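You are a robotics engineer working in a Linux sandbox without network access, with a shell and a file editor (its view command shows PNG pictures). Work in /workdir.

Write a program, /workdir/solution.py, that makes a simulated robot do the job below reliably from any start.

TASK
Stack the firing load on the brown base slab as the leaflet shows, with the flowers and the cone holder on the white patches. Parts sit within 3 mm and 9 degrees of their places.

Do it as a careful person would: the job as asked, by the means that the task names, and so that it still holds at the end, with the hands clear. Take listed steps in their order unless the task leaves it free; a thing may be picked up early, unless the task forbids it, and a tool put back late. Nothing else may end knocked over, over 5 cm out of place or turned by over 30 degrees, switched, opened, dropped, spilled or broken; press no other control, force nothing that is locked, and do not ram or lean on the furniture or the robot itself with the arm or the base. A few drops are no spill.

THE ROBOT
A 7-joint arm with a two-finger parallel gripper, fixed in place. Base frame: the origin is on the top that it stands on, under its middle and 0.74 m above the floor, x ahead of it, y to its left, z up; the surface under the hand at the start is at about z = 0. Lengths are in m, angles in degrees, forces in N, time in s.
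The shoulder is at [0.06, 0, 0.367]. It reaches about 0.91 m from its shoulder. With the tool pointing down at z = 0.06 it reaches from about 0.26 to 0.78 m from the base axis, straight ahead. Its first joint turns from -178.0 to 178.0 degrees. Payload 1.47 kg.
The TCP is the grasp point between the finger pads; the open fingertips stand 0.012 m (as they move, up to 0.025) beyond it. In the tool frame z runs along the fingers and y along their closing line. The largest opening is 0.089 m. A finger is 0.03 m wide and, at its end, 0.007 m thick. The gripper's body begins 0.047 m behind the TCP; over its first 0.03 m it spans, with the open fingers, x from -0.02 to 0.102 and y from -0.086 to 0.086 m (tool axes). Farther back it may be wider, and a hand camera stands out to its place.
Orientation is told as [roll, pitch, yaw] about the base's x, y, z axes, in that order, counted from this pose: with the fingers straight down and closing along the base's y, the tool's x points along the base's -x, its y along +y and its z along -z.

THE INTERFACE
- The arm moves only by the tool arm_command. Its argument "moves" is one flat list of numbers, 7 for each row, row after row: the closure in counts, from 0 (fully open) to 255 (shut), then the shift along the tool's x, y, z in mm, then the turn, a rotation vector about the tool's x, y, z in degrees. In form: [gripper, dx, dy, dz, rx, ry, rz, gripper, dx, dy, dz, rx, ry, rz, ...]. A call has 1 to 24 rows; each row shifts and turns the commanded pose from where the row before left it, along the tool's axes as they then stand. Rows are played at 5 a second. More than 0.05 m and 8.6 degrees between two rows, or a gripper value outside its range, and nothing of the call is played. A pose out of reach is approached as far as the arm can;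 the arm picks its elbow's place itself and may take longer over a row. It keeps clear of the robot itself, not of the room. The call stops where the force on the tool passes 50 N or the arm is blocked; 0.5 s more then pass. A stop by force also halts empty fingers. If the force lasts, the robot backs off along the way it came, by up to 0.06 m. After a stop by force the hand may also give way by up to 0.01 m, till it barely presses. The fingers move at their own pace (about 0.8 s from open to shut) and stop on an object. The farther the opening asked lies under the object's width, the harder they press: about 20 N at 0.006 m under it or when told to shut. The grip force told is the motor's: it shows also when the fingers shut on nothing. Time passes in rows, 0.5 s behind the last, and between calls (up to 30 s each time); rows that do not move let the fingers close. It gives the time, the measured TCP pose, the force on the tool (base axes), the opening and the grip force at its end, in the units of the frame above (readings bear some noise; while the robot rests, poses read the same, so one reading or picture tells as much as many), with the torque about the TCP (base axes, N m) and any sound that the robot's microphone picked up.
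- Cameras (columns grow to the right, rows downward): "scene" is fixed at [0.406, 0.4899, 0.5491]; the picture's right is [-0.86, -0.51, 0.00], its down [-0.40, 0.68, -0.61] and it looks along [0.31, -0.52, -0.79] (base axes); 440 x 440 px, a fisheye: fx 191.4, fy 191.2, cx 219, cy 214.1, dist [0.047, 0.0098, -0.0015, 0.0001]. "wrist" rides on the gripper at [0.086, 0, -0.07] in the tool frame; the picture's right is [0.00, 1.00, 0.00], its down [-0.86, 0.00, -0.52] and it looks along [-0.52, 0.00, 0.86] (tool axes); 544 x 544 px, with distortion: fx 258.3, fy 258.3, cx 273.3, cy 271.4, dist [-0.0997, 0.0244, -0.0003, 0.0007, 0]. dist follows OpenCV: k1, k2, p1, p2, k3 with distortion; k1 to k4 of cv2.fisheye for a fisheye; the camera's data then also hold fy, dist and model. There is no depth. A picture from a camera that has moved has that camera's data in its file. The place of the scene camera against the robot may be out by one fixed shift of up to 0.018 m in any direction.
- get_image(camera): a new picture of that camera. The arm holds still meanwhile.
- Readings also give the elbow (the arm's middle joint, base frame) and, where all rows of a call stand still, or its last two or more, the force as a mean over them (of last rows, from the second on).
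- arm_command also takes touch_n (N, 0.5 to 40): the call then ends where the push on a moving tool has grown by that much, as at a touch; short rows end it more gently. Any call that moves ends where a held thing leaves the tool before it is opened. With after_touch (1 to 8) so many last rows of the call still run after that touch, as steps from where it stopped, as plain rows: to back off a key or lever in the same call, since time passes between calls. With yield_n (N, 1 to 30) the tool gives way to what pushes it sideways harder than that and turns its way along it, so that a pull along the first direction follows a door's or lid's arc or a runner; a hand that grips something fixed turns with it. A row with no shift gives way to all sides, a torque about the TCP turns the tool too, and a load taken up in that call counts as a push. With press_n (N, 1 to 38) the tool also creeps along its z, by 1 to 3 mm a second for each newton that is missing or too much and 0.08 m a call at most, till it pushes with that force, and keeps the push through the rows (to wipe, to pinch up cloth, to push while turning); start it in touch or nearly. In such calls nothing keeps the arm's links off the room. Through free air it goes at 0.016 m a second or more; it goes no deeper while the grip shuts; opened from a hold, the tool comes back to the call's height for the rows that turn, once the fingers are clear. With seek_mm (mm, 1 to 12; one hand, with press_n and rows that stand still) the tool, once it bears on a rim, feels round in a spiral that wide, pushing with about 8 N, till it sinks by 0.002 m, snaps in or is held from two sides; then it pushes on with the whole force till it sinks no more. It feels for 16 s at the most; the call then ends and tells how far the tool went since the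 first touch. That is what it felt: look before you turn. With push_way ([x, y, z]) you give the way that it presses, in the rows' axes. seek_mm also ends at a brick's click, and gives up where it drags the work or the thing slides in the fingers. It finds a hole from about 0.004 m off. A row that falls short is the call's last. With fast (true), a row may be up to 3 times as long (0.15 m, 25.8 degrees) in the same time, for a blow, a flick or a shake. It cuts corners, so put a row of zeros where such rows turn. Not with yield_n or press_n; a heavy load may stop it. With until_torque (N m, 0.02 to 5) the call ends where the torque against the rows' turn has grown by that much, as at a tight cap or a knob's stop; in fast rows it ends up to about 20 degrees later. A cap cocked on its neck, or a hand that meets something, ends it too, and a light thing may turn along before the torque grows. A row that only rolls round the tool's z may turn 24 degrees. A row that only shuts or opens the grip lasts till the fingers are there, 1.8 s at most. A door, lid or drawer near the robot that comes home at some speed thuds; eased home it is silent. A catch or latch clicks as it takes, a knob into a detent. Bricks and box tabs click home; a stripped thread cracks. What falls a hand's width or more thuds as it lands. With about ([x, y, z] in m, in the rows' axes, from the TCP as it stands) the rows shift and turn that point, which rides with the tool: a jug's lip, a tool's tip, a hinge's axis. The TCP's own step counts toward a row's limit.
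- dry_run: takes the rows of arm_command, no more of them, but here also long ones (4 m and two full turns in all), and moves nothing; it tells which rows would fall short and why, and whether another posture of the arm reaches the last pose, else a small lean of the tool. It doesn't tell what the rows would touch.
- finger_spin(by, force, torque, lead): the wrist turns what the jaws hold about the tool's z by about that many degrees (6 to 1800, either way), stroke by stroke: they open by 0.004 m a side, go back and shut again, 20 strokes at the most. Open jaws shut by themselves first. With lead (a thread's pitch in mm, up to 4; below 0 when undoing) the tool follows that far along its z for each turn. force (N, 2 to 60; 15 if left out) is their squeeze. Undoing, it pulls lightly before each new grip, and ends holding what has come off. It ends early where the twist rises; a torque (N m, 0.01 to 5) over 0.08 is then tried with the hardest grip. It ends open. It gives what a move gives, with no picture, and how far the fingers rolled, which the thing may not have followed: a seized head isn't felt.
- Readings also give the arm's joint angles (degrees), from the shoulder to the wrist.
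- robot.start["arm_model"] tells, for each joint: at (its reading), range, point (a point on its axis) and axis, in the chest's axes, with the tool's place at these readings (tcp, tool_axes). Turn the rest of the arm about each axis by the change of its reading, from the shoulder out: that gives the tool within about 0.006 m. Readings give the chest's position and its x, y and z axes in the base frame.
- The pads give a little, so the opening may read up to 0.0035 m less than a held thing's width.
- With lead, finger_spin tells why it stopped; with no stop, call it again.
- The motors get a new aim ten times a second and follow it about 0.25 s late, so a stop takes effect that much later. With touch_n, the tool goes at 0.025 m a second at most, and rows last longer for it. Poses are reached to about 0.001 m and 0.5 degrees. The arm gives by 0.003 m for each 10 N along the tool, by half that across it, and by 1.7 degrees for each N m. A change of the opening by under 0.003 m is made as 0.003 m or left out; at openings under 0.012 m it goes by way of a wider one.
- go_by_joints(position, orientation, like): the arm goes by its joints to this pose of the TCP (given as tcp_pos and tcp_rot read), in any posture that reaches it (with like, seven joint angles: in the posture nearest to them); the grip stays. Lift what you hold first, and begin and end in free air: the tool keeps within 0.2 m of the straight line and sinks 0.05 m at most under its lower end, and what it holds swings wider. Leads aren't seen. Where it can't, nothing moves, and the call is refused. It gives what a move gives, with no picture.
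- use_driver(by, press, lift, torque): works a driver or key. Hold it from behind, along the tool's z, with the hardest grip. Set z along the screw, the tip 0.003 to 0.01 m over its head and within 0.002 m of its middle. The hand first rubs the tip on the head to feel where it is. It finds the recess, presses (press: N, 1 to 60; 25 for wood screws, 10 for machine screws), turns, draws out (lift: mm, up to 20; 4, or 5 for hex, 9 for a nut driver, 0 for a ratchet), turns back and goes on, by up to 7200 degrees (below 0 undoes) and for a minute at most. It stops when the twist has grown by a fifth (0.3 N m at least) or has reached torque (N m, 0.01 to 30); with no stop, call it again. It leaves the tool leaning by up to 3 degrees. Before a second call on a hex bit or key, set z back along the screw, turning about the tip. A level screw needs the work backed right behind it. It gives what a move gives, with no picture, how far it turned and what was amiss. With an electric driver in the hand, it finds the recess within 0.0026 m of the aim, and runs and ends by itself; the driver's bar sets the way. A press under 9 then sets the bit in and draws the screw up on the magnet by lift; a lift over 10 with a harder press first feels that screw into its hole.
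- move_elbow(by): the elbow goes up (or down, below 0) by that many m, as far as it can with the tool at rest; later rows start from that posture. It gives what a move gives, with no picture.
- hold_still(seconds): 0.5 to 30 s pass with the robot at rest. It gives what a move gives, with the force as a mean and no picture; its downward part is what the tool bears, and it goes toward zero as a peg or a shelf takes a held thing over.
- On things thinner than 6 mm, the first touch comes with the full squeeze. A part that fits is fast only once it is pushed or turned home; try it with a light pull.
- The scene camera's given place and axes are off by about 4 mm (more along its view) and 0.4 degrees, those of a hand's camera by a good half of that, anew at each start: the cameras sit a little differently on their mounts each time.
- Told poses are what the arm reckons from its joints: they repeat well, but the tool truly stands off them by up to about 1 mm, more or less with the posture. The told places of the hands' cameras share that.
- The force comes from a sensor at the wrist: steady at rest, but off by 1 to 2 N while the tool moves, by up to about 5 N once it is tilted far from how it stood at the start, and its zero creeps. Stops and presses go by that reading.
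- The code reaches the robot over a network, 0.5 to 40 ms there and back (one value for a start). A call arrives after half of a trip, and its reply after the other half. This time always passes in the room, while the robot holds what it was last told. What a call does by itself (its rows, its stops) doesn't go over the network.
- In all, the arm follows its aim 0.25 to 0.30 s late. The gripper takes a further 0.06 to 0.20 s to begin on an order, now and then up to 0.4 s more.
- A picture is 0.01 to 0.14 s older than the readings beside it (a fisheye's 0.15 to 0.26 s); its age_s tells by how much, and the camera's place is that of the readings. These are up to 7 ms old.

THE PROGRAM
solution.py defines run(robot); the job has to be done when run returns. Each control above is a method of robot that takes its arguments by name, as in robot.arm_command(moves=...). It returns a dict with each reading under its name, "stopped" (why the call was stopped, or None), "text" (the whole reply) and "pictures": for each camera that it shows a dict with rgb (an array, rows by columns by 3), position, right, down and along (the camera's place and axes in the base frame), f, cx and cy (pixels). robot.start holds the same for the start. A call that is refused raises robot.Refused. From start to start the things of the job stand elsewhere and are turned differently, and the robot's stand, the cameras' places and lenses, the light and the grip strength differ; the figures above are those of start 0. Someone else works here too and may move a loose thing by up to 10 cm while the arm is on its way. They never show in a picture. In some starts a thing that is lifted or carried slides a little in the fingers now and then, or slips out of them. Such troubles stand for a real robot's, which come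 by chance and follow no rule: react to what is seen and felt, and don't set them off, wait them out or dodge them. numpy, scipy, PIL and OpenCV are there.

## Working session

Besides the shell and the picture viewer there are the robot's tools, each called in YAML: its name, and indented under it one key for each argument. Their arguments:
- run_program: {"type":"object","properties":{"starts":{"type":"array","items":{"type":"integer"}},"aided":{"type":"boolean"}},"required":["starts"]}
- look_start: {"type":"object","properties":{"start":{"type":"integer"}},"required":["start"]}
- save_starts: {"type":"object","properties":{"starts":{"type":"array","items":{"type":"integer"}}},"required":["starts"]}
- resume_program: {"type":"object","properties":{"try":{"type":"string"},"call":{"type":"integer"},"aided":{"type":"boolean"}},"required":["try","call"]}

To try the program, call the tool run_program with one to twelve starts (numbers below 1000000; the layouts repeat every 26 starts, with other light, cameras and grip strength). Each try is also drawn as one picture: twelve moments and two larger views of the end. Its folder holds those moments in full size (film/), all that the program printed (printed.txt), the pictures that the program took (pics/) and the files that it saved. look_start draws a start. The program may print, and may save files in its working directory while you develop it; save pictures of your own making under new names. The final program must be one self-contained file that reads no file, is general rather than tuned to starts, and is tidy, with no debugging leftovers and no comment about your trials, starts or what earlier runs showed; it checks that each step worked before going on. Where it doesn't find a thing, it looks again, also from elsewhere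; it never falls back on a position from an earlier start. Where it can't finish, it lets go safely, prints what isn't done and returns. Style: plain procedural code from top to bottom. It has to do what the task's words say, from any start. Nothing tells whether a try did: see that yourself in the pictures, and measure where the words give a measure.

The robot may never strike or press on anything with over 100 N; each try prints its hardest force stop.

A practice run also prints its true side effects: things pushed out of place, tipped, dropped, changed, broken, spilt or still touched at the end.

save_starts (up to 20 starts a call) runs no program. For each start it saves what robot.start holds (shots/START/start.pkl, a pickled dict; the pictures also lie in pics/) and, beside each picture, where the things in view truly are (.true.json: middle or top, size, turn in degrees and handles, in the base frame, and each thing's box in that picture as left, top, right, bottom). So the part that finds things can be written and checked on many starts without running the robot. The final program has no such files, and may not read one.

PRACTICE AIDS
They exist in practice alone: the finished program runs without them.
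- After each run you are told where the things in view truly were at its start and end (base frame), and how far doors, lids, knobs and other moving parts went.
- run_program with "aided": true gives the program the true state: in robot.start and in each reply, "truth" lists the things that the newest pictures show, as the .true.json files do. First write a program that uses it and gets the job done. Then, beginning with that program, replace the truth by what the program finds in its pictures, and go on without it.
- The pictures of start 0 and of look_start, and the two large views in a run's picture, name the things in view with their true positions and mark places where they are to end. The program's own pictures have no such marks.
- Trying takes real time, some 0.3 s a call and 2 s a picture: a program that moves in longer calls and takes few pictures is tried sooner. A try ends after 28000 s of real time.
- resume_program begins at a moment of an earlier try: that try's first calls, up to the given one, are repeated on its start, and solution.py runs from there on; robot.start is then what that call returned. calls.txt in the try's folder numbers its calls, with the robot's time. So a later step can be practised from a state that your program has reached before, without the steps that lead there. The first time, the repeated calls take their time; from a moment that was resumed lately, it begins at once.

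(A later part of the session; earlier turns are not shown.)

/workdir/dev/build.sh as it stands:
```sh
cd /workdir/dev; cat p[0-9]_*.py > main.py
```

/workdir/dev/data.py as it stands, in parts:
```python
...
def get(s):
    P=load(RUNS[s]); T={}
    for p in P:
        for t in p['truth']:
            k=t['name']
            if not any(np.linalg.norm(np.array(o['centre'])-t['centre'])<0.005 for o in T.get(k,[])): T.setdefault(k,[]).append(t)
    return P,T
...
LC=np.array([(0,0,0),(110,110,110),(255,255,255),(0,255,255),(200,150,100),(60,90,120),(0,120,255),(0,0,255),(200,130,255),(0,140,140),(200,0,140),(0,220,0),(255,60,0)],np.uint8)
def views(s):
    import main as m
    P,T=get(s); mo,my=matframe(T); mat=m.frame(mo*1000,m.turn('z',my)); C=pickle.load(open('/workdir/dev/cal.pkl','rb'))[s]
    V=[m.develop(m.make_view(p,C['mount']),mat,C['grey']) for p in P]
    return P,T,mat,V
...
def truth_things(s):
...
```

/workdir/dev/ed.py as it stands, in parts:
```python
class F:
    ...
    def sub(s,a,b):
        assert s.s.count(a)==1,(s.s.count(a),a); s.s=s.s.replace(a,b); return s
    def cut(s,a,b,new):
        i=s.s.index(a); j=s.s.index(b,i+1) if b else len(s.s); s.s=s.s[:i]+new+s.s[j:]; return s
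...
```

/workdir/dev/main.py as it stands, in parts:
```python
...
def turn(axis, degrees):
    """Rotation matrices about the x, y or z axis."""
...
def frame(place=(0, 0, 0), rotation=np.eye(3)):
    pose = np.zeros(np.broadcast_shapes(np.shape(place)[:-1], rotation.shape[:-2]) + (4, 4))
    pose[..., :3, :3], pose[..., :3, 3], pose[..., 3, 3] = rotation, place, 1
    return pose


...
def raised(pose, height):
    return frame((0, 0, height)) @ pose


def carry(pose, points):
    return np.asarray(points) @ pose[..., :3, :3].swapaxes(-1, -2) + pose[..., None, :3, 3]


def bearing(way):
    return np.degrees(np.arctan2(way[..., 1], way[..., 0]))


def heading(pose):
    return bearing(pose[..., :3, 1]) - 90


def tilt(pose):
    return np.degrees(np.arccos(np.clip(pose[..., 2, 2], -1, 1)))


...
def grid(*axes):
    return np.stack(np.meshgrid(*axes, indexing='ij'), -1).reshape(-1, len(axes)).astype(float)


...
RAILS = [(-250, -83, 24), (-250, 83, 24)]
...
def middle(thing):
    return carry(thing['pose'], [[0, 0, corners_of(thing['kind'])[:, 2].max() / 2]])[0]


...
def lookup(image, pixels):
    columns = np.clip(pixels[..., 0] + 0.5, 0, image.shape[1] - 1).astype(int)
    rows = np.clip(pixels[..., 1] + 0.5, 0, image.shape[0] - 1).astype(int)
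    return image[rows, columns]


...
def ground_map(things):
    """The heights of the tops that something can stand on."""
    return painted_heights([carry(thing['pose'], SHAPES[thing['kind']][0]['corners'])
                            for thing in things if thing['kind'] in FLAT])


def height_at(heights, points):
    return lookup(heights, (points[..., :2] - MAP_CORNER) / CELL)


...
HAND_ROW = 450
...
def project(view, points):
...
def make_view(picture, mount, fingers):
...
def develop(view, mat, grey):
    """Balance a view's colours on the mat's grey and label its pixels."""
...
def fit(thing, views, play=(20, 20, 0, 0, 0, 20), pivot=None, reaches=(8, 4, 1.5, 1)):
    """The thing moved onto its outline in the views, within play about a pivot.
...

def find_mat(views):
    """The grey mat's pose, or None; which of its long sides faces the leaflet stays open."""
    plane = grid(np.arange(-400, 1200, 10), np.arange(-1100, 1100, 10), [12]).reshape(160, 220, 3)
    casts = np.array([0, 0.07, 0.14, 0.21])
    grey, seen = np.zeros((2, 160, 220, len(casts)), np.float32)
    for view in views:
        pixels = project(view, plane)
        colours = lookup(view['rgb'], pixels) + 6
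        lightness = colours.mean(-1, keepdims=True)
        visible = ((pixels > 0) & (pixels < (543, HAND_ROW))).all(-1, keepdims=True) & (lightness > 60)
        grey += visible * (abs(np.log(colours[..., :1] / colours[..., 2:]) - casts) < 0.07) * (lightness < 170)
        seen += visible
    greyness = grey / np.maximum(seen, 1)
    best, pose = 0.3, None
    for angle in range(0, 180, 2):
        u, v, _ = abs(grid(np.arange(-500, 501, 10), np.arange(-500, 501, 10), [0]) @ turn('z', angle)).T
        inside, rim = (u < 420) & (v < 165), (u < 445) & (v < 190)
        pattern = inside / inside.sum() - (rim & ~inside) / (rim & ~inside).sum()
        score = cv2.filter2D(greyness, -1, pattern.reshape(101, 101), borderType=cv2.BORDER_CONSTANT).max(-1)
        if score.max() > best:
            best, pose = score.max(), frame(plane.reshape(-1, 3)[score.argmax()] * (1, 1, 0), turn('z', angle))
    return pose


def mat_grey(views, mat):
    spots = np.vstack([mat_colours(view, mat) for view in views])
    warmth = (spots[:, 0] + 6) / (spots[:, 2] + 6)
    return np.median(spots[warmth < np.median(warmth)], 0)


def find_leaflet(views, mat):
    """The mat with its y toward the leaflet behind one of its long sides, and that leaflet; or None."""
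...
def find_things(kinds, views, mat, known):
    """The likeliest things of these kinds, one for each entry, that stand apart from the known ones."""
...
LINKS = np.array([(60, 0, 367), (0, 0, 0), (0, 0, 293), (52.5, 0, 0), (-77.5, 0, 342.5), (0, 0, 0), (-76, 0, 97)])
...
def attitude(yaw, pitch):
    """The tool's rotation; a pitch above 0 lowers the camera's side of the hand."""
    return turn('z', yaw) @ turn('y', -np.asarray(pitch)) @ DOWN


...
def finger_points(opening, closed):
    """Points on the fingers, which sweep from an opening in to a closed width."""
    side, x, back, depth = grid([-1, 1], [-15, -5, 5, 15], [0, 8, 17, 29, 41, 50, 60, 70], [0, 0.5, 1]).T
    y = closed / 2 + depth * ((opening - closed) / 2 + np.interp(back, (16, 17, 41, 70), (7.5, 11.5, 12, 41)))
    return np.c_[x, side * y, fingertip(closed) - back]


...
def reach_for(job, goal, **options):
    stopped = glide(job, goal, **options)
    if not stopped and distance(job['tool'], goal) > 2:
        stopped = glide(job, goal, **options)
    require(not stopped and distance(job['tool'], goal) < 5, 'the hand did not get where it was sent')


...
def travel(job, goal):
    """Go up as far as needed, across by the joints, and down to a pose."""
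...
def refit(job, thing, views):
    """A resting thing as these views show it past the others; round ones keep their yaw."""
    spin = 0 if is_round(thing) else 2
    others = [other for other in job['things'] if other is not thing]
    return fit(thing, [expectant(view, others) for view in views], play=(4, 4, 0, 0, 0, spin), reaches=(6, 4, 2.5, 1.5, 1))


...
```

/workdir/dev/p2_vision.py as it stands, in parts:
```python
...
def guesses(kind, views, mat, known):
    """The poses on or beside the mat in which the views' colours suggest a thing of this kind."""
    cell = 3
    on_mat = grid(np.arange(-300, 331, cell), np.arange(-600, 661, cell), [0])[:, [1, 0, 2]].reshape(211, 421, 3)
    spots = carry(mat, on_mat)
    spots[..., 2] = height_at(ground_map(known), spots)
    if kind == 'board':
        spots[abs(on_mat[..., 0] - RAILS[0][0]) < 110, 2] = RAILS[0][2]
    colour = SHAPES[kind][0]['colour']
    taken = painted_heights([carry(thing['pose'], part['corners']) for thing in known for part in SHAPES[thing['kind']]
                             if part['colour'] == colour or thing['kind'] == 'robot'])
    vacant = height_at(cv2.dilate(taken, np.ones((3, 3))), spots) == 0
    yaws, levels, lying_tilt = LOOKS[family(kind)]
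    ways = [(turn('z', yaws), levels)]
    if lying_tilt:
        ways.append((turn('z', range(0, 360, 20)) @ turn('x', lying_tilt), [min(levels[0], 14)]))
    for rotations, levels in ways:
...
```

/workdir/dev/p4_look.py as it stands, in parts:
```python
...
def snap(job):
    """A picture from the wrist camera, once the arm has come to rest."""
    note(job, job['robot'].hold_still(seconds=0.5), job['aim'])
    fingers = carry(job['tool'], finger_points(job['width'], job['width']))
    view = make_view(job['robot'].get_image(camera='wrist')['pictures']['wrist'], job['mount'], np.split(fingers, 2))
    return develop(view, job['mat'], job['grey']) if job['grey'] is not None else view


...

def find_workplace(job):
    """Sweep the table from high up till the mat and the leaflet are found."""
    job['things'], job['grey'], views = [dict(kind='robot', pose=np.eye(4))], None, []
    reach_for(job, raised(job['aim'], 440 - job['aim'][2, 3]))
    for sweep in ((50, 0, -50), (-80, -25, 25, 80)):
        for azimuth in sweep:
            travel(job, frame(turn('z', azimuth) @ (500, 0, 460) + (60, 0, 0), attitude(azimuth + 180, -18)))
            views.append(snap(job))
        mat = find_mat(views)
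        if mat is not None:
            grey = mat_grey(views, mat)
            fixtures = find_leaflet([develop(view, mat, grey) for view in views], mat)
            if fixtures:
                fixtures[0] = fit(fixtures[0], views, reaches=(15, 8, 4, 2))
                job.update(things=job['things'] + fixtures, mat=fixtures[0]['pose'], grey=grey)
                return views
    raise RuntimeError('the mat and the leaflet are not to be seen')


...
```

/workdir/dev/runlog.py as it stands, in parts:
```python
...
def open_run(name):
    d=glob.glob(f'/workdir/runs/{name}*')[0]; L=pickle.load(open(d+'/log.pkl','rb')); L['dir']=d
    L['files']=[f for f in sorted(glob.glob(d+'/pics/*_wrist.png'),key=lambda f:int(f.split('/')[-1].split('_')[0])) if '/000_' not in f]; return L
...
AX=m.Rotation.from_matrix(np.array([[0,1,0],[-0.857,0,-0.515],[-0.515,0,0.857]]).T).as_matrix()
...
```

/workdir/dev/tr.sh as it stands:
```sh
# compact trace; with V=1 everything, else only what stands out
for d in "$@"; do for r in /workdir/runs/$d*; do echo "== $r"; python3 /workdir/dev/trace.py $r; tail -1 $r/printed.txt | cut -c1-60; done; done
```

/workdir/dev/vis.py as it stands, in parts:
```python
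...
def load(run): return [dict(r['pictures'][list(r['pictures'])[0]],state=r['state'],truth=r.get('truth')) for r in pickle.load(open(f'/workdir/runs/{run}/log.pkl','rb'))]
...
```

View /tmp/o.png

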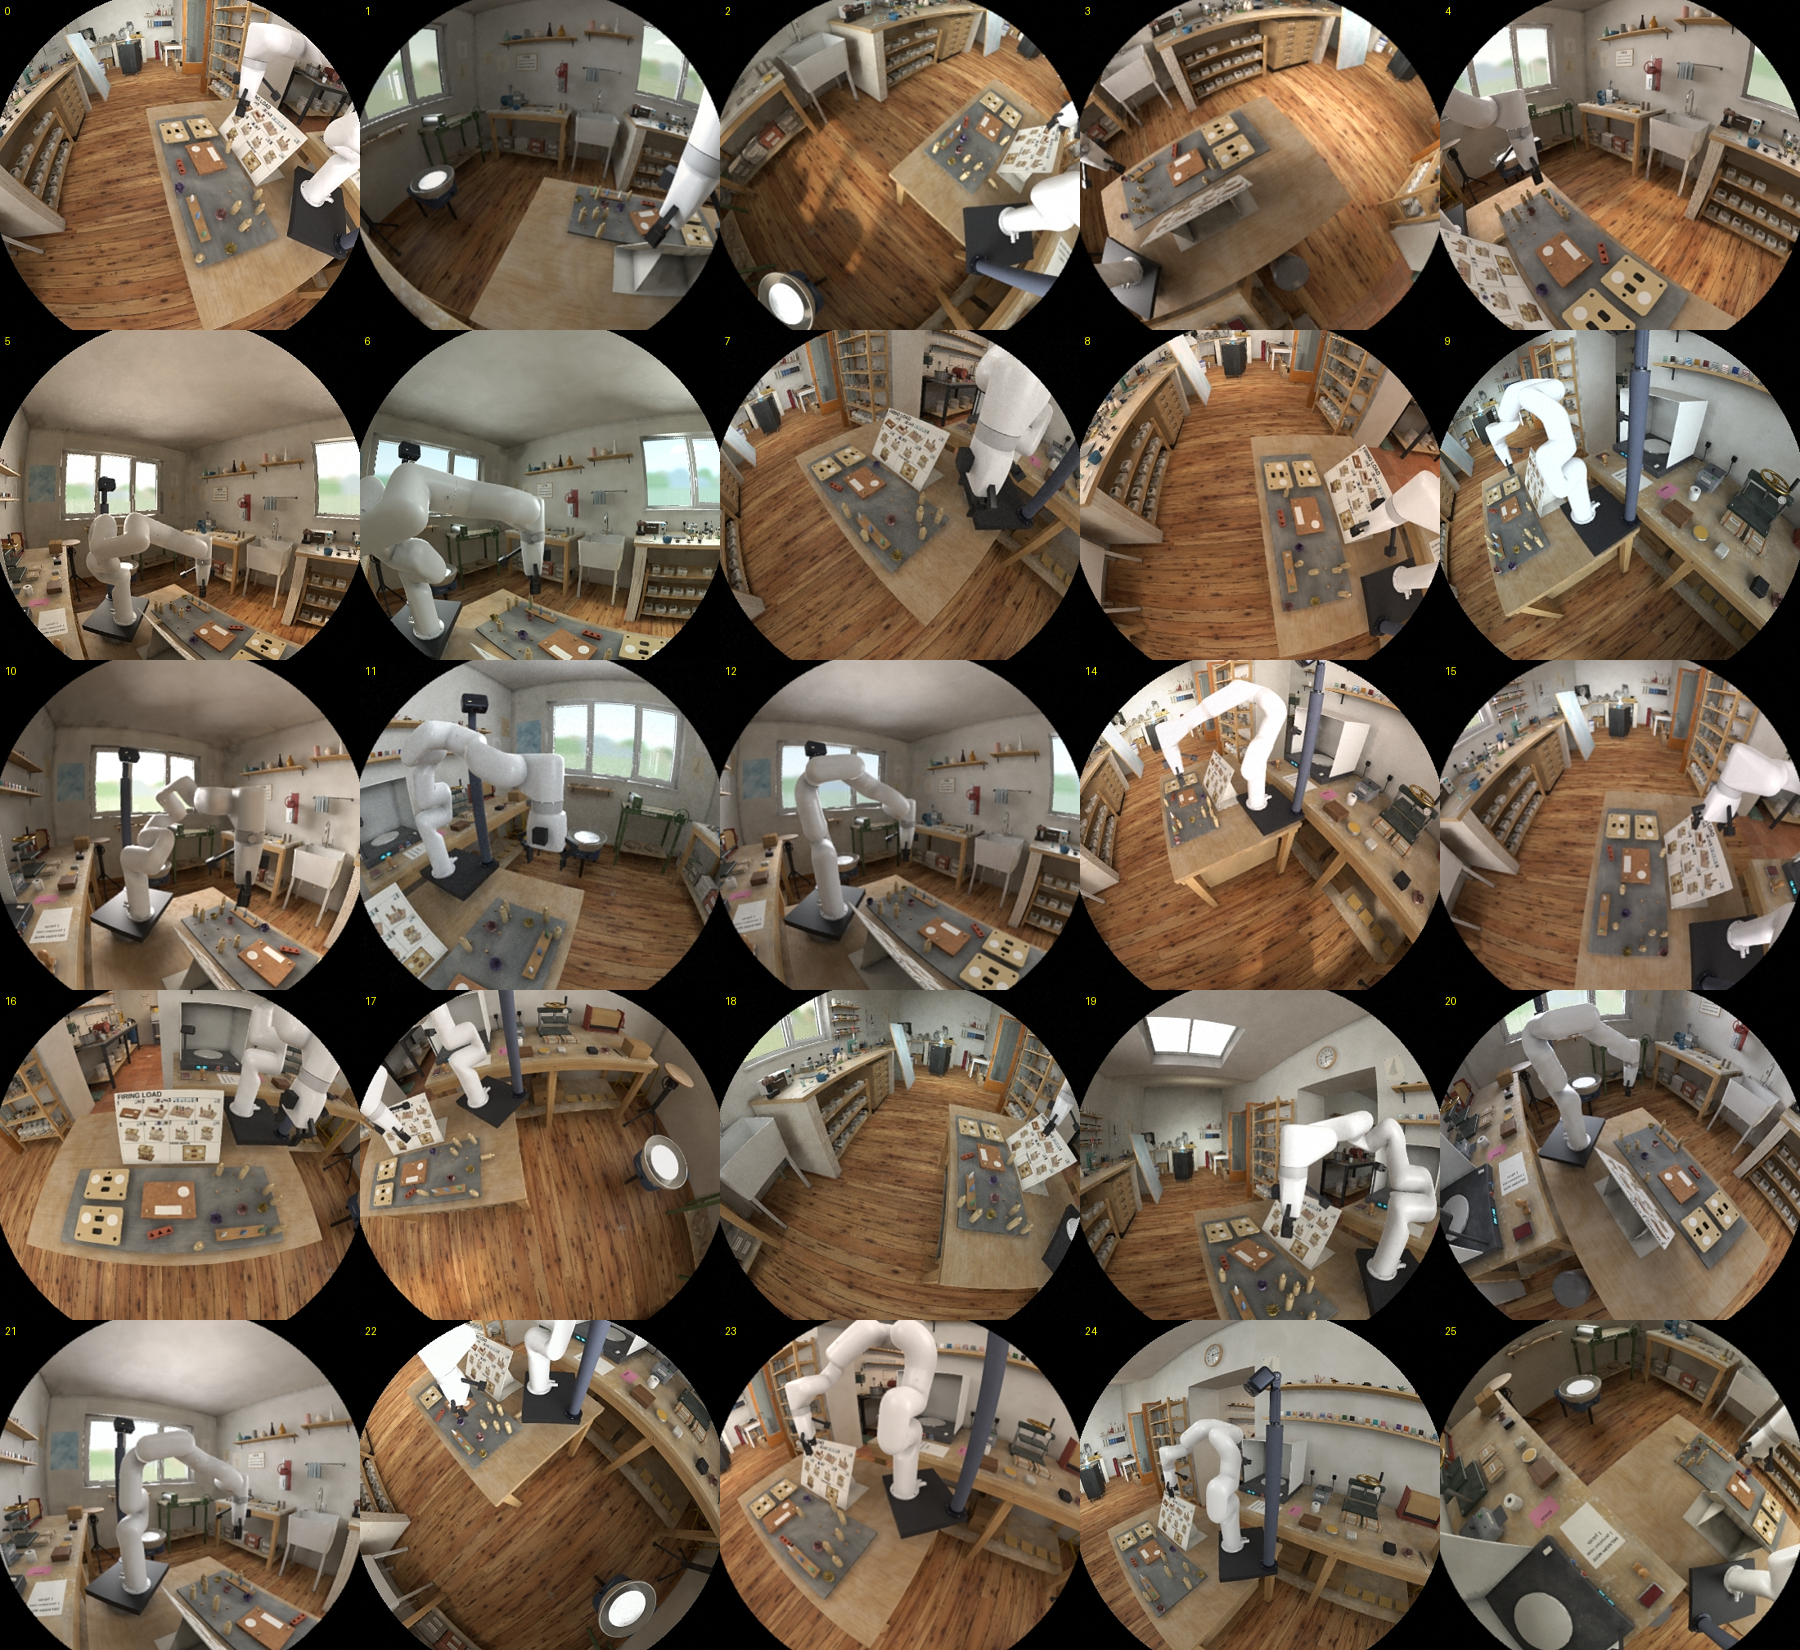

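```bash
cd /workdir/dev; cat > t_find.py <<'EOF'
from runlog import *
def raw_views(d,ns):
    F=[f for f in sorted(glob.glob(d+'/pics/*_wrist.png'),key=lambda f:int(f.split('/')[-1].split('_')[0])) if '/000_' not in f]; V=[]
    for n in ns:
        f=F[n-1]; p=json.load(open(f[:-3]+'json')); p['rgb']=cv2.imread(f)[...,::-1].copy()
        v=m.make_view(p,np.zeros(6),[]); tool=v['told']@np.linalg.inv(m.frame((86,0,-70),AX)); v['fingers']=np.split(m.carry(tool,m.finger_points(89,89)),2); V.append(v)
    return V
if __name__=='__main__':
    V=raw_views('/workdir/runs/033_start37',[1,2,3]); mat=m.find_mat(V); print(mat[:3,3],m.heading(mat)); g=m.mat_grey(V,mat); print(g)
    V=[m.develop(v,mat,g) for v in V]; print(m.find_leaflet(V,mat))
    cv2.imwrite('/tmp/o.png',np.hstack([LC[v['labels']] for v in V]))
    for s in sorted(int(s) for s in __import__('os').listdir('/workdir/shots')):
        try: T,mat=truth_things(s)
        except Exception as e: print(s,'?'); continue
        st=pickle.load(open(f'/workdir/shots/{s}/start.pkl','rb')); print(s,m.carry(np.linalg.inv(mat),[1000*np.array(st['tcp_pos'])])[0].round(),'robot',np.linalg.inv(mat)[:2,3].round(),round(m.heading(mat)))
EOF
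python t_find.py
```

```text
[ 210. -800.    0.] -216.0
[116.  110.5 102.5]
None
0 [ 23. 111. 302.] robot [380. 405.] -225
1 [216. 351. 331.] robot [-220.  506.] 45
2 [ 37. 253. 339.] robot [476. 402.] -225
3 [201.  36. 308.] robot [480. 405.] -225
4 [179. -44. 273.] robot [348. 462.] -269
5 [ 97.  40. 288.] robot [369. 414.] -226
6 [149.  71. 318.] robot [480. 405.] -225
7 [473.  49. 292.] robot [478. 407.] -225
8 [175. 113. 279.] robot [480. 405.] -180
9 [ -4. 158. 277.] robot [421. 450.] 90
10 [ 98. 144. 333.] robot [480. 406.] -225
11 [390. -77. 304.] robot [430. 455.] -180
12 [315. -35. 288.] robot [388. 400.] -224
14 [327.  40. 345.] robot [431. 464.] 89
15 [ 20. 239. 360.] robot [430. 455.] -180
16 [344. 105. 294.] robot [421. 462.] -181
17 [159.  72. 293.] robot [480. 405.] -225
18 [ 69. 193. 304.] robot [480. 406.] -225
19 [223.  55. 314.] robot [477. 421.] -226
20 [515.   1. 259.] robot [480. 405.] -225
21 [ 308. -110.  298.] robot [478. 396.] -224
22 [317.  -2. 264.] robot [380. 405.] -225
23 [ 59. 213. 299.] robot [480. 406.] -225
24 [ 23. 298. 341.] robot [480. 406.] -225
25 [170. 142. 307.] robot [-207.  521.] 46
```

```bash
cd /workdir/dev; cp main.py /tmp/main_ctx7.py; mkdir -p old; cp p?_*.py old/; cat > /tmp/e.py <<'EOF'
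import sys; sys.path.insert(0,'/workdir/dev')
from ed import F
with F('p2_vision.py') as f:
    f.cut('def find_mat(views):','def mat_grey(views, mat):','''def grey_patches(views):
    """The few poses in which the views best suggest the grey mat, but for a half turn."""
    plane = grid(np.arange(-400, 1200, 10), np.arange(-1100, 1100, 10), [12]).reshape(160, 220, 3)
    casts, angles = np.array([0, 0.07, 0.14, 0.21]), np.arange(0, 180, 2)
    grey, seen = np.zeros((2, 160, 220, len(casts)), np.float32)
    for view in views:
        pixels = project(view, plane)
        colours = lookup(view['rgb'], pixels) + 6
        lightness = colours.mean(-1, keepdims=True)
        visible = ((pixels > 0) & (pixels < (543, HAND_ROW))).all(-1, keepdims=True) & (lightness > 60)
        grey += visible * (abs(np.log(colours[..., :1] / colours[..., 2:]) - casts) < 0.07) * (lightness < 170)
        seen += visible
    greyness, scores = (2 * grey - seen) / np.maximum(seen, 1), []
    for angle in angles:
        u, v, _ = abs(grid(np.arange(-500, 501, 10), np.arange(-500, 501, 10), [0]) @ turn('z', angle)).T
        inside, rim = (u < 420) & (v < 165), (u < 445) & (v < 190)
        pattern = inside / inside.sum() - (rim & ~inside) / (rim & ~inside).sum()
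        scores.append(cv2.filter2D(greyness, -1, pattern.reshape(101, 101), borderType=cv2.BORDER_CONSTANT).max(-1))
    scores = np.array(scores)
    for _ in range(3):
        index, row, column = np.unravel_index(scores.argmax(), scores.shape)
        scores[:, max(row - 15, 0):row + 16, max(column - 15, 0):column + 16] = -np.inf
        yield frame(plane[row, column] * (1, 1, 0), turn('z', angles[index]))


''')
EOF
cat ed.py; python /tmp/e.py; sed -n '/^def grey_patches/,/^def find_leaflet/p' p2_vision.py | tail -12
cat > t_find2.py <<'EOF'
from t_find import *
from multiprocessing import Pool
def one(d):
    V=raw_views(d,[1,2,3]); out=[]
    for mat in m.grey_patches(V):
        g=m.mat_grey(V,mat); W=[m.develop(v,mat,g) for v in V]; fx=m.find_leaflet(W,mat)
        if not fx: out.append('-'); continue
        M=m.fit(fx[0],W,reaches=(15,8,4,2)); sl=m.find_things(['slab'],W,M['pose'],[M])
        out.append(f"mat {M['support']:.2f} leaf {fx[1]['support']:.2f} slab {[round(s['support'],2) for s in sl]}")
    return d[-12:]+' '+' | '.join(out)
if __name__=='__main__':
    D=sorted(glob.glob('/workdir/runs/02[037]_*')+glob.glob('/workdir/runs/03[23]_*'))
    for r in Pool(4).map(one,D): print(r)
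EOF
nproc; time python t_find2.py 2>&1 | grep -v Warn | tail -40
```

```text
class F:
    def __init__(s,n): s.n='/workdir/dev/'+n; s.s=open(s.n).read()
    def sub(s,a,b):
        assert s.s.count(a)==1,(s.s.count(a),a); s.s=s.s.replace(a,b); return s
    def cut(s,a,b,new):
        i=s.s.index(a); j=s.s.index(b,i+1) if b else len(s.s); s.s=s.s[:i]+new+s.s[j:]; return s
    def __enter__(s): return s
    def __exit__(s,t,*a):
        if t is None:
            open(s.n,'w').write(s.s); import os; os.system('sh /workdir/dev/build.sh')
        index, row, column = np.unravel_index(scores.argmax(), scores.shape)
        scores[:, max(row - 15, 0):row + 16, max(column - 15, 0):column + 16] = -np.inf
        yield frame(plane[row, column] * (1, 1, 0), turn('z', angles[index]))


def mat_grey(views, mat):
    spots = np.vstack([mat_colours(view, mat) for view in views])
    warmth = (spots[:, 0] + 6) / (spots[:, 2] + 6)
    return np.median(spots[warmth < np.median(warmth)], 0)


def find_leaflet(views, mat):
2
s/020_start1 mat 0.67 leaf 0.69 slab [np.float64(0.69)] | mat 0.52 leaf 0.25 slab [np.float64(0.7)] | -
/020_start23 mat 0.56 leaf 0.41 slab [np.float64(0.42)] | mat 0.27 leaf 0.14 slab [np.float64(0.4)] | -
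s/020_start4 mat 0.31 leaf 0.64 slab [np.float64(0.52)] | - | -
s/020_start9 mat 0.44 leaf 0.55 slab [np.float64(0.86)] | - | mat 0.55 leaf 0.54 slab [np.float64(0.86)]
s/023_start0 mat 0.59 leaf 0.40 slab [np.float64(0.55)] | mat 0.41 leaf 0.22 slab [np.float64(0.59)] | -
/023_start17 mat 0.45 leaf 0.50 slab [np.float64(0.42)] | mat 0.20 leaf 0.31 slab [np.float64(0.39)] | -
/023_start20 mat 0.53 leaf 0.32 slab [np.float64(0.54)] | mat 0.37 leaf 0.13 slab [np.float64(0.54)] | -
s/023_start5 mat 0.53 leaf 0.35 slab [np.float64(0.48)] | mat 0.38 leaf 0.29 slab [np.float64(0.48)] | -
s/023_start6 mat 0.60 leaf 0.48 slab [np.float64(0.47)] | mat 0.45 leaf 0.15 slab [np.float64(0.47)] | -
s/023_start7 mat 0.72 leaf 0.44 slab [np.float64(0.74)] | mat 0.41 leaf 0.21 slab [np.float64(0.65)] | -
/027_start10 mat 0.54 leaf 0.51 slab [np.float64(0.47)] | mat 0.33 leaf 0.20 slab [np.float64(0.45)] | -
/027_start15 mat 0.56 leaf 0.36 slab [np.float64(0.47)] | mat 0.36 leaf 0.36 slab [np.float64(0.5)] | -
/027_start16 mat 0.78 leaf 0.41 slab [np.float64(0.65)] | mat 0.53 leaf 0.43 slab [np.float64(0.66)] | -
/027_start18 mat 0.49 leaf 0.50 slab [np.float64(0.47)] | mat 0.29 leaf 0.20 slab [np.float64(0.47)] | -
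/027_start19 mat 0.61 leaf 0.38 slab [np.float64(0.6)] | - | -
/027_start21 mat 0.55 leaf 0.40 slab [np.float64(0.38)] | mat 0.33 leaf 0.17 slab [np.float64(0.38)] | -
/027_start23 mat 0.57 leaf 0.25 slab [np.float64(0.42)] | mat 0.31 leaf 0.20 slab [np.float64(0.41)] | -
/027_start24 mat 0.70 leaf 0.46 slab [np.float64(0.67)] | mat 0.42 leaf 0.25 slab [np.float64(0.62)] | -
/032_start26 mat 0.52 leaf 0.27 slab [np.float64(0.46)] | mat 0.38 leaf 0.21 slab [np.float64(0.46)] | -
/032_start27 mat 0.40 leaf 0.53 slab [np.float64(0.44)] | - | -
/032_start28 mat 0.53 leaf 0.38 slab [np.float64(0.45)] | mat 0.30 leaf 0.16 slab [np.float64(0.39)] | -
/032_start29 mat 0.76 leaf 0.40 slab [np.float64(0.76)] | mat 0.50 leaf 0.32 slab [np.float64(0.76)] | -
/032_start30 mat 0.51 leaf 0.64 slab [np.float64(0.78)] | mat 0.25 leaf 0.68 slab [np.float64(0.7)] | -
/032_start31 mat 0.50 leaf 0.59 slab [np.float64(0.63)] | mat 0.34 leaf 0.31 slab [np.float64(0.64)] | -
/032_start32 mat 0.36 leaf 0.35 slab [np.float64(0.38)] | - | -
/032_start33 mat 0.43 leaf 0.46 slab [np.float64(0.42)] | mat 0.15 leaf 0.36 slab [np.float64(0.42)] | mat 0.03 leaf 0.06 slab [np.float64(0.65)]
/032_start34 mat 0.38 leaf 0.28 slab [np.float64(0.55)] | mat 0.33 leaf 0.27 slab [np.float64(0.48)] | -
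/032_start35 mat 0.58 leaf 0.49 slab [np.float64(0.83)] | mat 0.27 leaf 0.23 slab [np.float64(0.82)] | -
/032_start36 mat 0.48 leaf 0.50 slab [np.float64(0.43)] | mat 0.38 leaf 0.15 slab [np.float64(0.43)] | -
/032_start49 mat 0.57 leaf 0.27 slab [] | mat 0.35 leaf 0.23 slab [] | -
/033_start37 mat 0.53 leaf 0.52 slab [np.float64(0.6)] | mat 0.40 leaf 0.22 slab [np.float64(0.65)] | -
real	0m44.960s
user	1m26.997s
sys	0m1.403s
```

```bash
cd /workdir/dev; cat > /tmp/e.py <<'EOF'
import sys; sys.path.insert(0,'/workdir/dev')
from ed import F
with F('p2_vision.py') as f:
    f.cut('def grey_patches(views):','def mat_grey(views, mat):','''def find_mat(views):
    """The grey mat's pose, or None; which of its long sides faces the leaflet stays open."""
    plane = grid(np.arange(-400, 1200, 10), np.arange(-1100, 1100, 10), [12]).reshape(160, 220, 3)
    casts = np.array([0, 0.07, 0.14, 0.21])
    grey, seen = np.zeros((2, 160, 220, len(casts)), np.float32)
    for view in views:
        pixels = project(view, plane)
        colours = lookup(view['rgb'], pixels) + 6
        lightness = colours.mean(-1, keepdims=True)
        visible = ((pixels > 0) & (pixels < (543, HAND_ROW))).all(-1, keepdims=True) & (lightness > 60)
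        grey += visible * (abs(np.log(colours[..., :1] / colours[..., 2:]) - casts) < 0.07) * (lightness < 170)
        seen += visible
    greyness = (2 * grey - seen) / np.maximum(seen, 1)
    in_reach = np.linalg.norm(plane, axis=-1) < 750
    best, pose = 0.5, None
    for angle in range(0, 180, 2):
        u, v, _ = abs(grid(np.arange(-500, 501, 10), np.arange(-500, 501, 10), [0]) @ turn('z', angle)).T
        inside, rim = (u < 420) & (v < 165), (u < 445) & (v < 190)
        pattern = (inside / inside.sum() - (rim & ~inside) / (rim & ~inside).sum()).reshape(101, 101)
        score = cv2.filter2D(greyness, -1, pattern, borderType=cv2.BORDER_CONSTANT).max(-1) * in_reach
        if score.max() > best:
            best, pose = score.max(), frame(plane.reshape(-1, 3)[score.argmax()] * (1, 1, 0), turn('z', angle))
    return pose


''')
with F('p4_look.py') as f:
    f.cut('def find_workplace(job):','        mat = find_mat(views)','''def find_workplace(job):
    """Look all round from high over the hand's spot, then from beside it, till the mat and the leaflet are found."""
    job['things'], job['grey'], views = [dict(kind='robot', pose=np.eye(4))], None, []
    reach_for(job, raised(job['aim'], 400 - job['aim'][2, 3]))
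    azimuth = bearing(job['aim'][:3, 3] - LINKS[0])
    for way in azimuth + np.array([0, 15, -15]):
        for turned in (45, 135, 225, 315):
            travel(job, frame(turn('z', way) @ (430, 0, 430) + (60, 0, 0), attitude(way + turned, 0)))
            views.append(snap(job))
''')
EOF
python /tmp/e.py; sed -n '/^def find_workplace/,/^def rests_on/p' p4_look.py; cat ../runs/032_start30/printed.txt | tail -20; sh tr.sh 032_start30 | tail -40
```

```text
def find_workplace(job):
    """Look all round from high over the hand's spot, then from beside it, till the mat and the leaflet are found."""
    job['things'], job['grey'], views = [dict(kind='robot', pose=np.eye(4))], None, []
    reach_for(job, raised(job['aim'], 400 - job['aim'][2, 3]))
    azimuth = bearing(job['aim'][:3, 3] - LINKS[0])
    for way in azimuth + np.array([0, 15, -15]):
        for turned in (45, 135, 225, 315):
            travel(job, frame(turn('z', way) @ (430, 0, 430) + (60, 0, 0), attitude(way + turned, 0)))
            views.append(snap(job))
        mat = find_mat(views)
        if mat is not None:
            grey = mat_grey(views, mat)
            fixtures = find_leaflet([develop(view, mat, grey) for view in views], mat)
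            if fixtures:
                fixtures[0] = fit(fixtures[0], views, reaches=(15, 8, 4, 2))
                job.update(things=job['things'] + fixtures, mat=fixtures[0]['pose'], grey=grey)
                return views
    raise RuntimeError('the mat and the leaflet are not to be seen')


def measure_mount(job, far_views):
    """Turn the camera round over the slab, at two heights, to learn how it sits on the hand."""
    slabs = [slab for view in far_views for slab in find_things(['slab'], [view], job['mat'], job['things'])]
    if not slabs:
        return
    slab, views = max(slabs, key=lambda slab: slab['support'] * slab['in_sight']), []
    x, y, _ = slab['pose'][:3, 3]
    for turned, height in ((-135, 150), (-45, 95), (45, 150), (135, 95)):
        travel(job, frame((x, y, height), attitude(facing(slab) + turned, 0)))
        views.append(snap(job))
    mount = calibrate(slab, [expectant(view, []) for view in views + far_views])
    seen = fit(slab, [corrected(view, mount) for view in views])
    require(seen['support'] > 0.5, 'the slab is not where it was seen')
    for fixture in job['things'][1:]:
        fixture['pose'] = fit(fixture, [corrected(view, mount) for view in far_views], reaches=(15, 8, 4, 2))['pose']
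    job.update(mount=mount, mat=job['things'][1]['pose'])


def rests_on(thing, base):
Setback: the board slipped out of the fingers
Setback: no short prop is to be seen
Setback: no short prop is to be seen
Setback: no short prop is to be seen
Setback: no short prop is to be seen
Setback: no short prop is to be seen
Setback: the arm finds no way
calls 1001 pics 219 4235s {'arm_command': 727, 'go_by_joints': 672, 'hold_still': 187, 'get_image': 141}
491 p89 SOUND heard: thud
491 p89 ## Setback: the board slipped out of the fingers
492 p89 SOUND heard: thud
494 p89 CHECK peony s0.96 [-2.6 0.1]; short s0.15 [-1.4 0.6]; THERE? False [[3, 3, 3, 3, 3, 3, 3], [4, 4, 2, 1, 1, 1, 1]]; THERE? False [[1, 1, 1, 1, 2, 3, 3], [1, 1, 1, 1, 1, 1, 1]]
536 p103 survey short prop L 0.80, short prop L 0.53 17
pe C
583 p114 study short prop s0.90 tilt 90
C
590 p116 short [383 -203 25] y-114 p6 lying; SET DOWN [505.6 -147.4 24.5] tilt 90
C
627 p123 study short prop s0.89 tilt 90
C
633 p125 short [484 -120 25] y-233 p-42 lying; SET DOWN [511.8 30.8 12.] tilt 0
C
658 p129 short [512 31 47] y46 p-0; gap 4.4 [-0.1 0.7]; gap 4.4 [-0. 0.4]
694 p135 study short prop s0.51 tilt 92
694 p135 short [505 -511 25] y88 p0 lying; short s0.42 [1.1 3.6]; SET DOWN [514.3 -137.6 26.1] tilt 92
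726 p140 study short prop s0.83 tilt 90
726 p140 short [488 -123 25] y-211 p-54 lying; SET DOWN [484.5 -119.7 12.] tilt 0
745 p142 short [485 -120 47] y-239 p0; REQ ('hold_still', '', [0.4969, -0.4123, 0.2081], [-1.1, -0.8, 0.3], 0.0375)
766 p145 ## Setback: no short prop is to be seen
C
809 p159 survey 17 REQ ('hold_still', '', [0.4505, -0.6698, 0.2795], [-0.7, -1.3, -0.2], 0.0375)
809 p159 ## Setback: no short prop is to be seen
C
852 p173 survey 17 REQ ('hold_still', '', [0.3901, -0.7021, 0.259], [0.1, -1.5, -0.1], 0.0375)
852 p173 ## Setback: no short prop is to be seen
C
895 p187 survey 17 REQ ('hold_still', '', [0.4448, -0.6775, 0.2793], [0.0, -1.2, -0.1], 0.0375)
895 p187 ## Setback: no short prop is to be seen
C
938 p201 survey 17 REQ ('hold_still', '', [0.4503, -0.67, 0.2794], [-0.1, -1.5, 0.1], 0.0375)
938 p201 ## Setback: no short prop is to be seen
C
967 p210 REFUSED go_by_joints it found no way there; nothing moved [-57.5 -44. -0.2 156.8 10.2 77.2 -136.8]
969 p210 REFUSED go_by_joints it found no way there; nothing moved [-57.5 -44. -0.2 156.8 10.2 77.2 -136.8]
970 p210 REFUSED go_by_joints it found no way there; nothing moved [-37.9 -42.4 -0. 156.4 8.8 72.4 -113.2] REQ ('go_by_joints', '', [0.3106, -0.0553, 0.298], [-1.0, -0.8, 0.9], 0.0375)
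970 p210 ## Setback: the arm finds no way
C
calls 1001 pics 219 4235s {'arm_command': 727, 'go_by_joints
```

```bash
cd /workdir/dev; sh tr.sh 032_start29 | grep -n "" | sed -n '/board slipped/,$p' | head -8; cat > t_stray.py <<'EOF'
from runlog import *
import time
for name,ns in (('032_start29',range(65,71)),('032_start30',range(92,98))):
    L=open_run(name); V=[view(L,n) for n in ns]; mat=L['mat']
    T={}
    for n in ns:
        for t in L['truth'][n] or []:
            if 'shelf' in t['name']: T[tuple(t['centre'])]=t
    print(name,[{k:t[k] for k in t if k in('centre','yaw','tilt')} for t in T.values()])
    known=[t for t in L['things'] if t['kind'] in('robot','mat','leaflet','slab')]
    for tag,S in (('flat',lambda:[m.fit(g,V,play=(10,10,0,0,0,20),reaches=(10,5,2.5)) for g in m.guesses('board',V,mat,known)]),
              ('free',lambda:[m.fit(g,V,play=(15,15,15,10,10,20),reaches=(15,10,5,2.5)) for lv in range(15,190,30) for g in m.guesses('board',V,m.raised(mat,lv),[])])):
        t0=time.time(); S=sorted(S(),key=lambda s:-s['support']); print(tag,len(S),f'{time.time()-t0:.1f}s')
        for s in S[:9]: print('   ',f"{s['support']:.2f}",m.middle(s).round(),round(m.heading(s['pose'])),round(m.tilt(s['pose'])))
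    cv2.imwrite(f'/tmp/{name}.png',np.hstack([v['rgb'][:450,:,::-1] for v in V[:3]]))
cv2.imwrite('/tmp/o.png',np.vstack([cv2.imread(f'/tmp/{n}.png') for n in ('032_start29','032_start30')]))
EOF
python - <<'EOF'
import sys; sys.path.insert(0,'/workdir/dev')
from ed import F
with F('p2_vision.py') as f:
    f.sub("""    spots[..., 2] = height_at(ground_map(known), spots)
    if kind == 'board':
        spots[abs(on_mat[..., 0] - RAILS[0][0]) < 110, 2] = RAILS[0][2]
""","""    spots[..., 2] += height_at(ground_map(known), spots)
    if kind == 'board' and known:
        spots[abs(on_mat[..., 0] - RAILS[0][0]) < 110, 2] = RAILS[0][2]
""")
EOF
python t_stray.py
```

```text
16:330 p62 ## Setback: the board slipped out of the fingers
17:C
18:374 p76 survey board 0.36, peony L 0.89 18
19:C
20:380 p78 board [785 -272 28] y-204 p-24; board s0.27 [-1.4 -0.2]; REQ ('hold_still', '', [0.7821, -0.2672, 0.1142], [0.4, -0.2, 0.0], 0.0349)
21:385 p79 ## Setback: the board is not where it was seen
22:C
23:428 p93 survey board 0.34, peony L 0.78 18
032_start29 [{'centre': [0.783, -0.27, 0.038], 'yaw': 156.0, 'tilt': 0}, {'centre': [0.745, -0.288, 0.029], 'yaw': 135.0, 'tilt': 0}]
flat 11 0.6s
    0.37 [ 788. -275.   28.] -204 0
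    0.35 [ 787. -274.   28.] -204 0
    0.28 [ 737. -326.   28.] 78 0
    0.21 [ 788. -272.   28.] -208 0
    0.18 [ 735. -324.   28.] 80 0
    0.13 [ 738. -214.   28.] -263 0
    0.10 [ 737. -215.   28.] -258 0
    0.08 [ 735. -215.   28.] -114 0
    0.07 [ 734. -215.   28.] -110 0
free 58 3.9s
    0.93 [ 783. -270.   36.] -204 0
    0.93 [ 783. -270.   36.] -204 0
    0.93 [ 783. -270.   36.] -204 0
    0.93 [ 783. -270.   36.] -204 0
    0.93 [ 783. -270.   36.] -204 0
    0.30 [ 741. -210.   31.] -267 5
    0.30 [ 696. -217.   49.] -219 10
    0.29 [ 741. -210.   31.] -267 5
    0.28 [ 748. -241.   81.] -204 7
032_start30 [{'centre': [0.449, -0.341, 0.105], 'yaw': 91.0, 'tilt': 0}, {'centre': [0.592, -0.28, 0.023], 'yaw': 104.0, 'tilt': 9}]
flat 17 0.8s
    0.19 [ 596. -284.   16.] -254 0
    0.16 [ 597. -284.   16.] -259 0
    0.06 [ 607. -211.   16.] 45 0
    0.06 [ 605. -210.   16.] 59 0
    0.05 [ 607. -212.   16.] 50 0
    0.04 [ 511. -315.   34.] -77 0
    0.03 [ 510. -316.   16.] -70 0
    0.03 [ 510. -313.   34.] -243 0
    0.03 [ 604. -209.   16.] -12 0
free 54 4.3s
    0.95 [ 592. -281.   23.] -256 9
    0.95 [ 592. -281.   23.] -256 9
    0.95 [ 592. -281.   23.] -256 9
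    0.95 [ 592. -281.   23.] -256 9
    0.57 [ 449. -342.  105.] -269 0
    0.57 [ 449. -342.  105.] -269 0
    0.31 [ 511. -256.   32.] 6 5
    0.27 [ 513. -260.   28.] 10 1
    0.24 [ 517. -266.   26.] 18 4[ WARN:0@5.434] global loadsave.cpp:1063 imwrite_ Unsupported depth image for selected encoder is fallbacked to CV_8U.
```

```bash
cd /workdir/runs; grep -h "REFUSED" */trace.txt | sed 's/.*nothing moved//' | sort | uniq -c | sort -rn | head -30; cd ../dev; cat t_peek.py | head -40; cat tr.sh; cat score.py
```

```text
      3  [ -39.7  -43.5   -0.3  153.8   12.2   77.1 -123.4]
      2  [ -57.5  -44.    -0.2  156.8   10.2   77.2 -136.8]
      2  [ -20.6   54.3    0.    49.2   34.1  119.3 -137.6]
      1  [ 24.6  16.6  -0.2 132.5 -67.6  45.5 -45.1]
      1  [ 21.1  37.5  -0.1  95.1 -30.1  87.8 -29.6]
      1  [ 21.   34.4  -0.   95.7 -23.6  79.7 -31.1]
      1  [ 18.3  27.9 -14.6 133.5  39.5 -22.2 -10.2]
      1  [ 13.9  43.4  -0.2  83.4 -61.4  78.2 125.8]
      1  [ -7.6  52.1  -0.   60.6 -34.4 102.  -44.2]
      1  [ -40.1   50.2    0.2   64.1   57.7   72.2 -107.5]
      1  [ -37.9  -42.4   -0.   156.4    8.8   72.4 -113.2]
      1  [ -20.8   54.4    0.    46.    35.   121.9 -135.7]
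      1  [ -1.1  22.2   2.2 112.6  14.1  38.  -37.6]
      1  [  9.1  39.4  -0.   86.9 -18.5  85.8 -25.6]
      1  [  33.4   -7.8   -0.1  145.8 -103.8   27.2  126.5]
      1  [  22.5   -0.3   -0.6  155.2 -142.4   32.3  161.4]
import os,sys,time;sys.path.insert(0,'/workdir/dev')
exec(open('t_plan.py').read().replace("    def put(job,thing,base,step,spin): rep","""    def trav(job,T): job['aim']=T; q=m.postures(T[None])[0][0]; out.append(f"z{T[2,3]:.0f} az{m.wrapped(m.bearing(m.carry(T,[m.CAMERA])[0]-job['pt'])-m.heading(job['mat'])):.0f} q7 {q[6]:.0f}")
    m.travel=trav; m.snap=lambda job:None
    def put(job,thing,base,step,spin):
        if thing['kind']=='board':
            job.update(aim=thing['pose']@thing['grasp'],width=24,pt=m.raised(base['pose'],70)[:3,3]); [m.look_past_board(job,job['pt'],m.heading(job['mat'])+t) for t in (180,0)]
        put2(job,thing,base,step,spin)
    def put2(job,thing,base,step,spin): rep""").replace("if tag or max(c,job['d'][0])>29 or abs(int(job['d'][1].split()[0][1:]))>30:","if thing['kind']=='board':"))
# compact trace; with V=1 everything, else only what stands out
for d in "$@"; do for r in /workdir/runs/$d*; do echo "== $r"; python3 /workdir/dev/trace.py $r; tail -1 $r/printed.txt | cut -c1-60; done; done
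from runlog import *
import os
def score(d):
    L=pickle.load(open(d+'/log.pkl','rb')); T=[L['truth'][n] for n in sorted(L['truth']) if L['truth'][n]]
    if not T: return
    S=[[t for t in x if 'slab' in t['name']] for x in T]; S=[s[0] for s in S if s][-1]
    est=[t for t in L['things'] if t['kind']=='slab'][0]['pose']
    yaw=m.heading(est) if abs(m.wrapped(m.heading(est)-S['yaw']))<0.6 else S['yaw']
    bases={'slab':m.frame((*np.array(S['centre'][:2])*1000,12),m.turn('z',yaw))}; out=[]
    for kind,base,at in m.STEPS:
        p=bases[base]@m.frame(at); bases.setdefault(kind,p); c=m.middle(dict(kind=kind,pose=p)) if 'cone' not in kind else m.carry(p,[(0,2.33,29.1)])[0]
        e=None
        for x in T[::-1]:
            cand=[t for t in x if kindof(t['name'])==kind and np.linalg.norm(np.array(t['centre'])*1000-c)<25]
            if cand: t=cand[0]; e=np.array(t['centre'])*1000-c; break
        if e is None: out.append(kind[:2]+' ??'); continue
        tw=0 if m.family(kind) in m.ROUND else abs(m.wrapped(t['yaw']-yaw))
        out.append(f"{kind[:2]} {np.linalg.norm(e[:2]):.1f}"+(f"z{e[2]:.0f}" if abs(e[2])>1.5 else '')+(f"y{tw:.0f}" if tw>1.5 else '')+(f"t{t['tilt']}" if t.get('tilt',0)>1 else ''))
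    print(os.path.basename(d),' '.join(out))
for a in sys.argv[1:]:
    for d in sorted(glob.glob(f'/workdir/runs/{a}*')): score(d)
```

```bash
cd /workdir/dev; cat > t_peek2.py <<'EOF'
from runlog import *
import re
ims=[]
for d in sorted(glob.glob('/workdir/runs/032_*')+glob.glob('/workdir/runs/03[01]_*')):
    L=open_run(d.split('/')[-1]); 
    for l in open(d+'/trace.txt'):
        k=re.match(r'\[(\d+) p(\d+) \d+s\]  peek',l)
        if not k: continue
        c=max([c for c in L.get('states',{}) if c<=int(k[1])],default=None)
        if c is None: continue
        job=L['states'][c]; n=int(k[2])+1; v=view(L,n)
        top=any('base' in t and t['kind']=='board' for t in job['things']); P=[t for t in job['things'] if 'base' in t and t['kind']==('short prop' if top else 'tall prop')]
        if len(P)<3 or abs(L['width'][n]-24)>5: continue
        base=P[0]['base']; s=[m.refit(job,p,[v]) for p in P]
        null=[m.refit(dict(job,things=[t for t in job['things'] if t['kind']!='xx']),dict(P[0],pose=base['pose']@m.frame((x,-y,P[0]['step'][2][2]))),[v]) for x,y in m.PINS]
        print(d[-7:],n,'top' if top else 'low',' '.join(f"{p['support']:.2f}/{p['in_sight']:.0f}" for p in s),'| null',' '.join(f"{p['support']:.2f}/{p['in_sight']:.0f}" for p in null),f"z{v['tool'][2,3]:.0f}")
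        if top and len(ims)<4: ims.append(v['rgb'][...,::-1].astype(np.uint8))
cv2.imwrite('/tmp/o.png',np.hstack(ims[:3]))
EOF
python t_peek2.py
```

```text
Traceback (most recent call last):
  File "/workdir/dev/t_peek2.py", line 5, in <module>
    L=open_run(d.split('/')[-1]);
  File "/workdir/dev/runlog.py", line 5, in open_run
    d=glob.glob(f'/workdir/runs/{name}*')[0]; L=pickle.load(open(d+'/log.pkl','rb')); L['dir']=d
                                                            ~~~~^^^^^^^^^^^^^^^^^^^
FileNotFoundError: [Errno 2] No such file or directory: '/workdir/runs/030_start23/log.pkl'
```

```bash
cd /workdir/dev; sed -i "s/+glob.glob('\/workdir\/runs\/03\[01\]_\*')/+glob.glob('\/workdir\/runs\/031_*')/" t_peek2.py; python t_peek2.py; head -12 ../runs/031_start23/trace.txt | cut -c1-200; tail -3 ../runs/031_start23/trace.txt | cut -c1-200
```

```text
Traceback (most recent call last):
  File "/workdir/dev/t_peek2.py", line 5, in <module>
    L=open_run(d.split('/')[-1]);
  File "/workdir/dev/runlog.py", line 5, in open_run
    d=glob.glob(f'/workdir/runs/{name}*')[0]; L=pickle.load(open(d+'/log.pkl','rb')); L['dir']=d
                                                            ~~~~^^^^^^^^^^^^^^^^^^^
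FileNotFoundError: [Errno 2] No such file or directory: '/workdir/runs/031_start23/log.pkl'
head: cannot open '../runs/031_start23/trace.txt' for reading: No such file or directory
tail: cannot open '../runs/031_start23/trace.txt' for reading: No such file or directory
```

```bash
cd /workdir/dev; sed -i "s/+glob.glob('\/workdir\/runs\/031_\*')//" t_peek2.py; python t_peek2.py; ls ../runs/029_start23 ../runs/030_start23 ../runs/031_start23;  sh tr.sh 027_start23 | tail -22 | cut -c1-220
```

```text
start26 53 low 0.75/71 0.84/109 0.40/110 | null 0.23/88 0.00/17 0.11/104 z267
start26 83 top 0.86/112 0.42/109 0.55/106 | null 0.28/109 0.13/30 0.28/105 z365
start27 55 low 0.95/74 0.69/26 0.68/114 | null 0.00/17 0.06/108 0.03/101 z267
start27 90 top 0.55/111 0.72/107 0.87/83 | null 0.05/111 0.00/107 0.03/102 z355
start28 67 low 0.81/107 0.81/108 0.82/28 | null 0.04/85 0.02/103 0.02/46 z273
start28 112 top 0.87/107 0.81/108 0.68/96 | null 0.04/111 0.22/103 0.06/104 z365
start30 48 low 0.87/105 0.75/110 0.95/19 | null 0.05/88 0.19/105 0.00/41 z279
start30 88 top 0.55/108 0.79/107 0.77/71 | null 0.22/109 0.13/107 0.03/100 z355
start31 48 low 0.66/113 0.60/111 0.89/19 | null 0.21/33 0.40/109 0.00/90 z266
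start32 50 low 0.87/111 0.86/14 0.87/106 | null 0.21/78 0.16/90 0.08/102 z246
start32 85 top 0.47/109 0.81/112 0.40/105 | null 0.23/107 0.00/13 0.30/105 z365
start33 66 low 0.85/108 0.86/106 0.82/40 | null 0.02/84 0.00/103 0.02/41 z263
start33 96 top 0.72/107 0.77/107 0.63/97 | null 0.19/109 0.25/102 0.02/99 z364
start34 73 low 0.85/109 0.79/106 0.85/26 | null 0.02/83 0.15/104 0.00/17 z265
start34 103 top 0.65/108 0.79/62 0.79/108 | null 0.15/110 0.30/103 0.06/106 z365
start35 57 low 0.82/109 0.92/36 0.86/109 | null 0.02/84 0.03/104 0.00/29 z265
start35 87 top 0.77/107 0.79/72 0.73/108 | null 0.18/110 0.40/104 0.05/102 z364
start36 55 low 0.79/107 0.76/109 0.85/27 | null 0.01/83 0.02/103 0.20/30 z265
start36 85 top 0.78/107 0.64/107 0.78/69 | null 0.18/110 0.30/102 0.06/96 z365
start49 48 low 0.83/102 0.90/107 0.77/43 | null 0.00/41 0.23/111 0.03/104 z265
start49 78 top 0.80/46 0.79/108 0.79/108 | null 0.14/111 0.16/85 0.19/100 z365
../runs/029_start23:
calls.txt
film
film.png
pics
printed.txt
solution.py

../runs/030_start23:
calls.txt
film
film.png
pics
printed.txt
solution.py

../runs/031_start23:
calls.txt
film
film.png
pics
printed.txt
solution.py
363 p99 ## Setback: the fingers missed the green cone
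365 p99 CHECK holder s0.08 [-0.2 -3.1]
389 p107 survey 19
C ho
413 p112 green [708 -20 59] y-70 p-0; green s0.09/35 [-2.9 -1.8]; REQ ('hold_still', '', [0.7059, -0.021, 0.1345], [0.3, 0.3, -0.3], 0.0252)
419 p113 ## Setback: the green cone is not where it was seen
C
444 p121 survey 19
444 p121 green [697 -17 59] y-256 p-0; green s0.91/35 [-0.8 3.5]; gap 7.7 [-0.4 -0.3]; gap 7.7 [0.7 -0.2]; gap -3.4 [-0.9 -0.2]; off [-1.9 -0.1]
469 p124 white [580 155 41] y-44 p-0; off [-2.1 1.]
490 p127 blue [531 205 41] y-46 p-0; off [-2. 3.3]
C ho C ta ta ta C
613 p148 board [862 -171 28] y-225 p-42;
649 p156 dahlia [418 285 28] y-180 p-0; REQ ('arm_command', 'stopped in row 9: the force on the tool changed by as much a', [0.4178, 0.2848, 0.0607], [0.6, 0.3, 0.2], 0.0616)
657 p157 ## Setback: the hand did not get where it was sent
C
682 p165 survey 19
da pe C pe C sh sh sh C bo
849 p196 SOUND heard: thud THERE? False [[1, 1, 1, 1, 1, 1, 1], [4, 4, 3, 3, 3, 3, 3]]; REQ ('hold_still', '', [0.4878, 0.0886, 0.3653], [0.7, 0.3, -3.9], 0.0252)
857 p198 ## Setback: a prop no longer stands SET DOWN [743.5 -288.5 24.] tilt 0; gap 12.5 [-0.3 0.3]
870 p199 ## Not done: the board is not in its place on the board.
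calls 870 pics 199 1818s {'arm_command': 666, 'go_by_joints'
```

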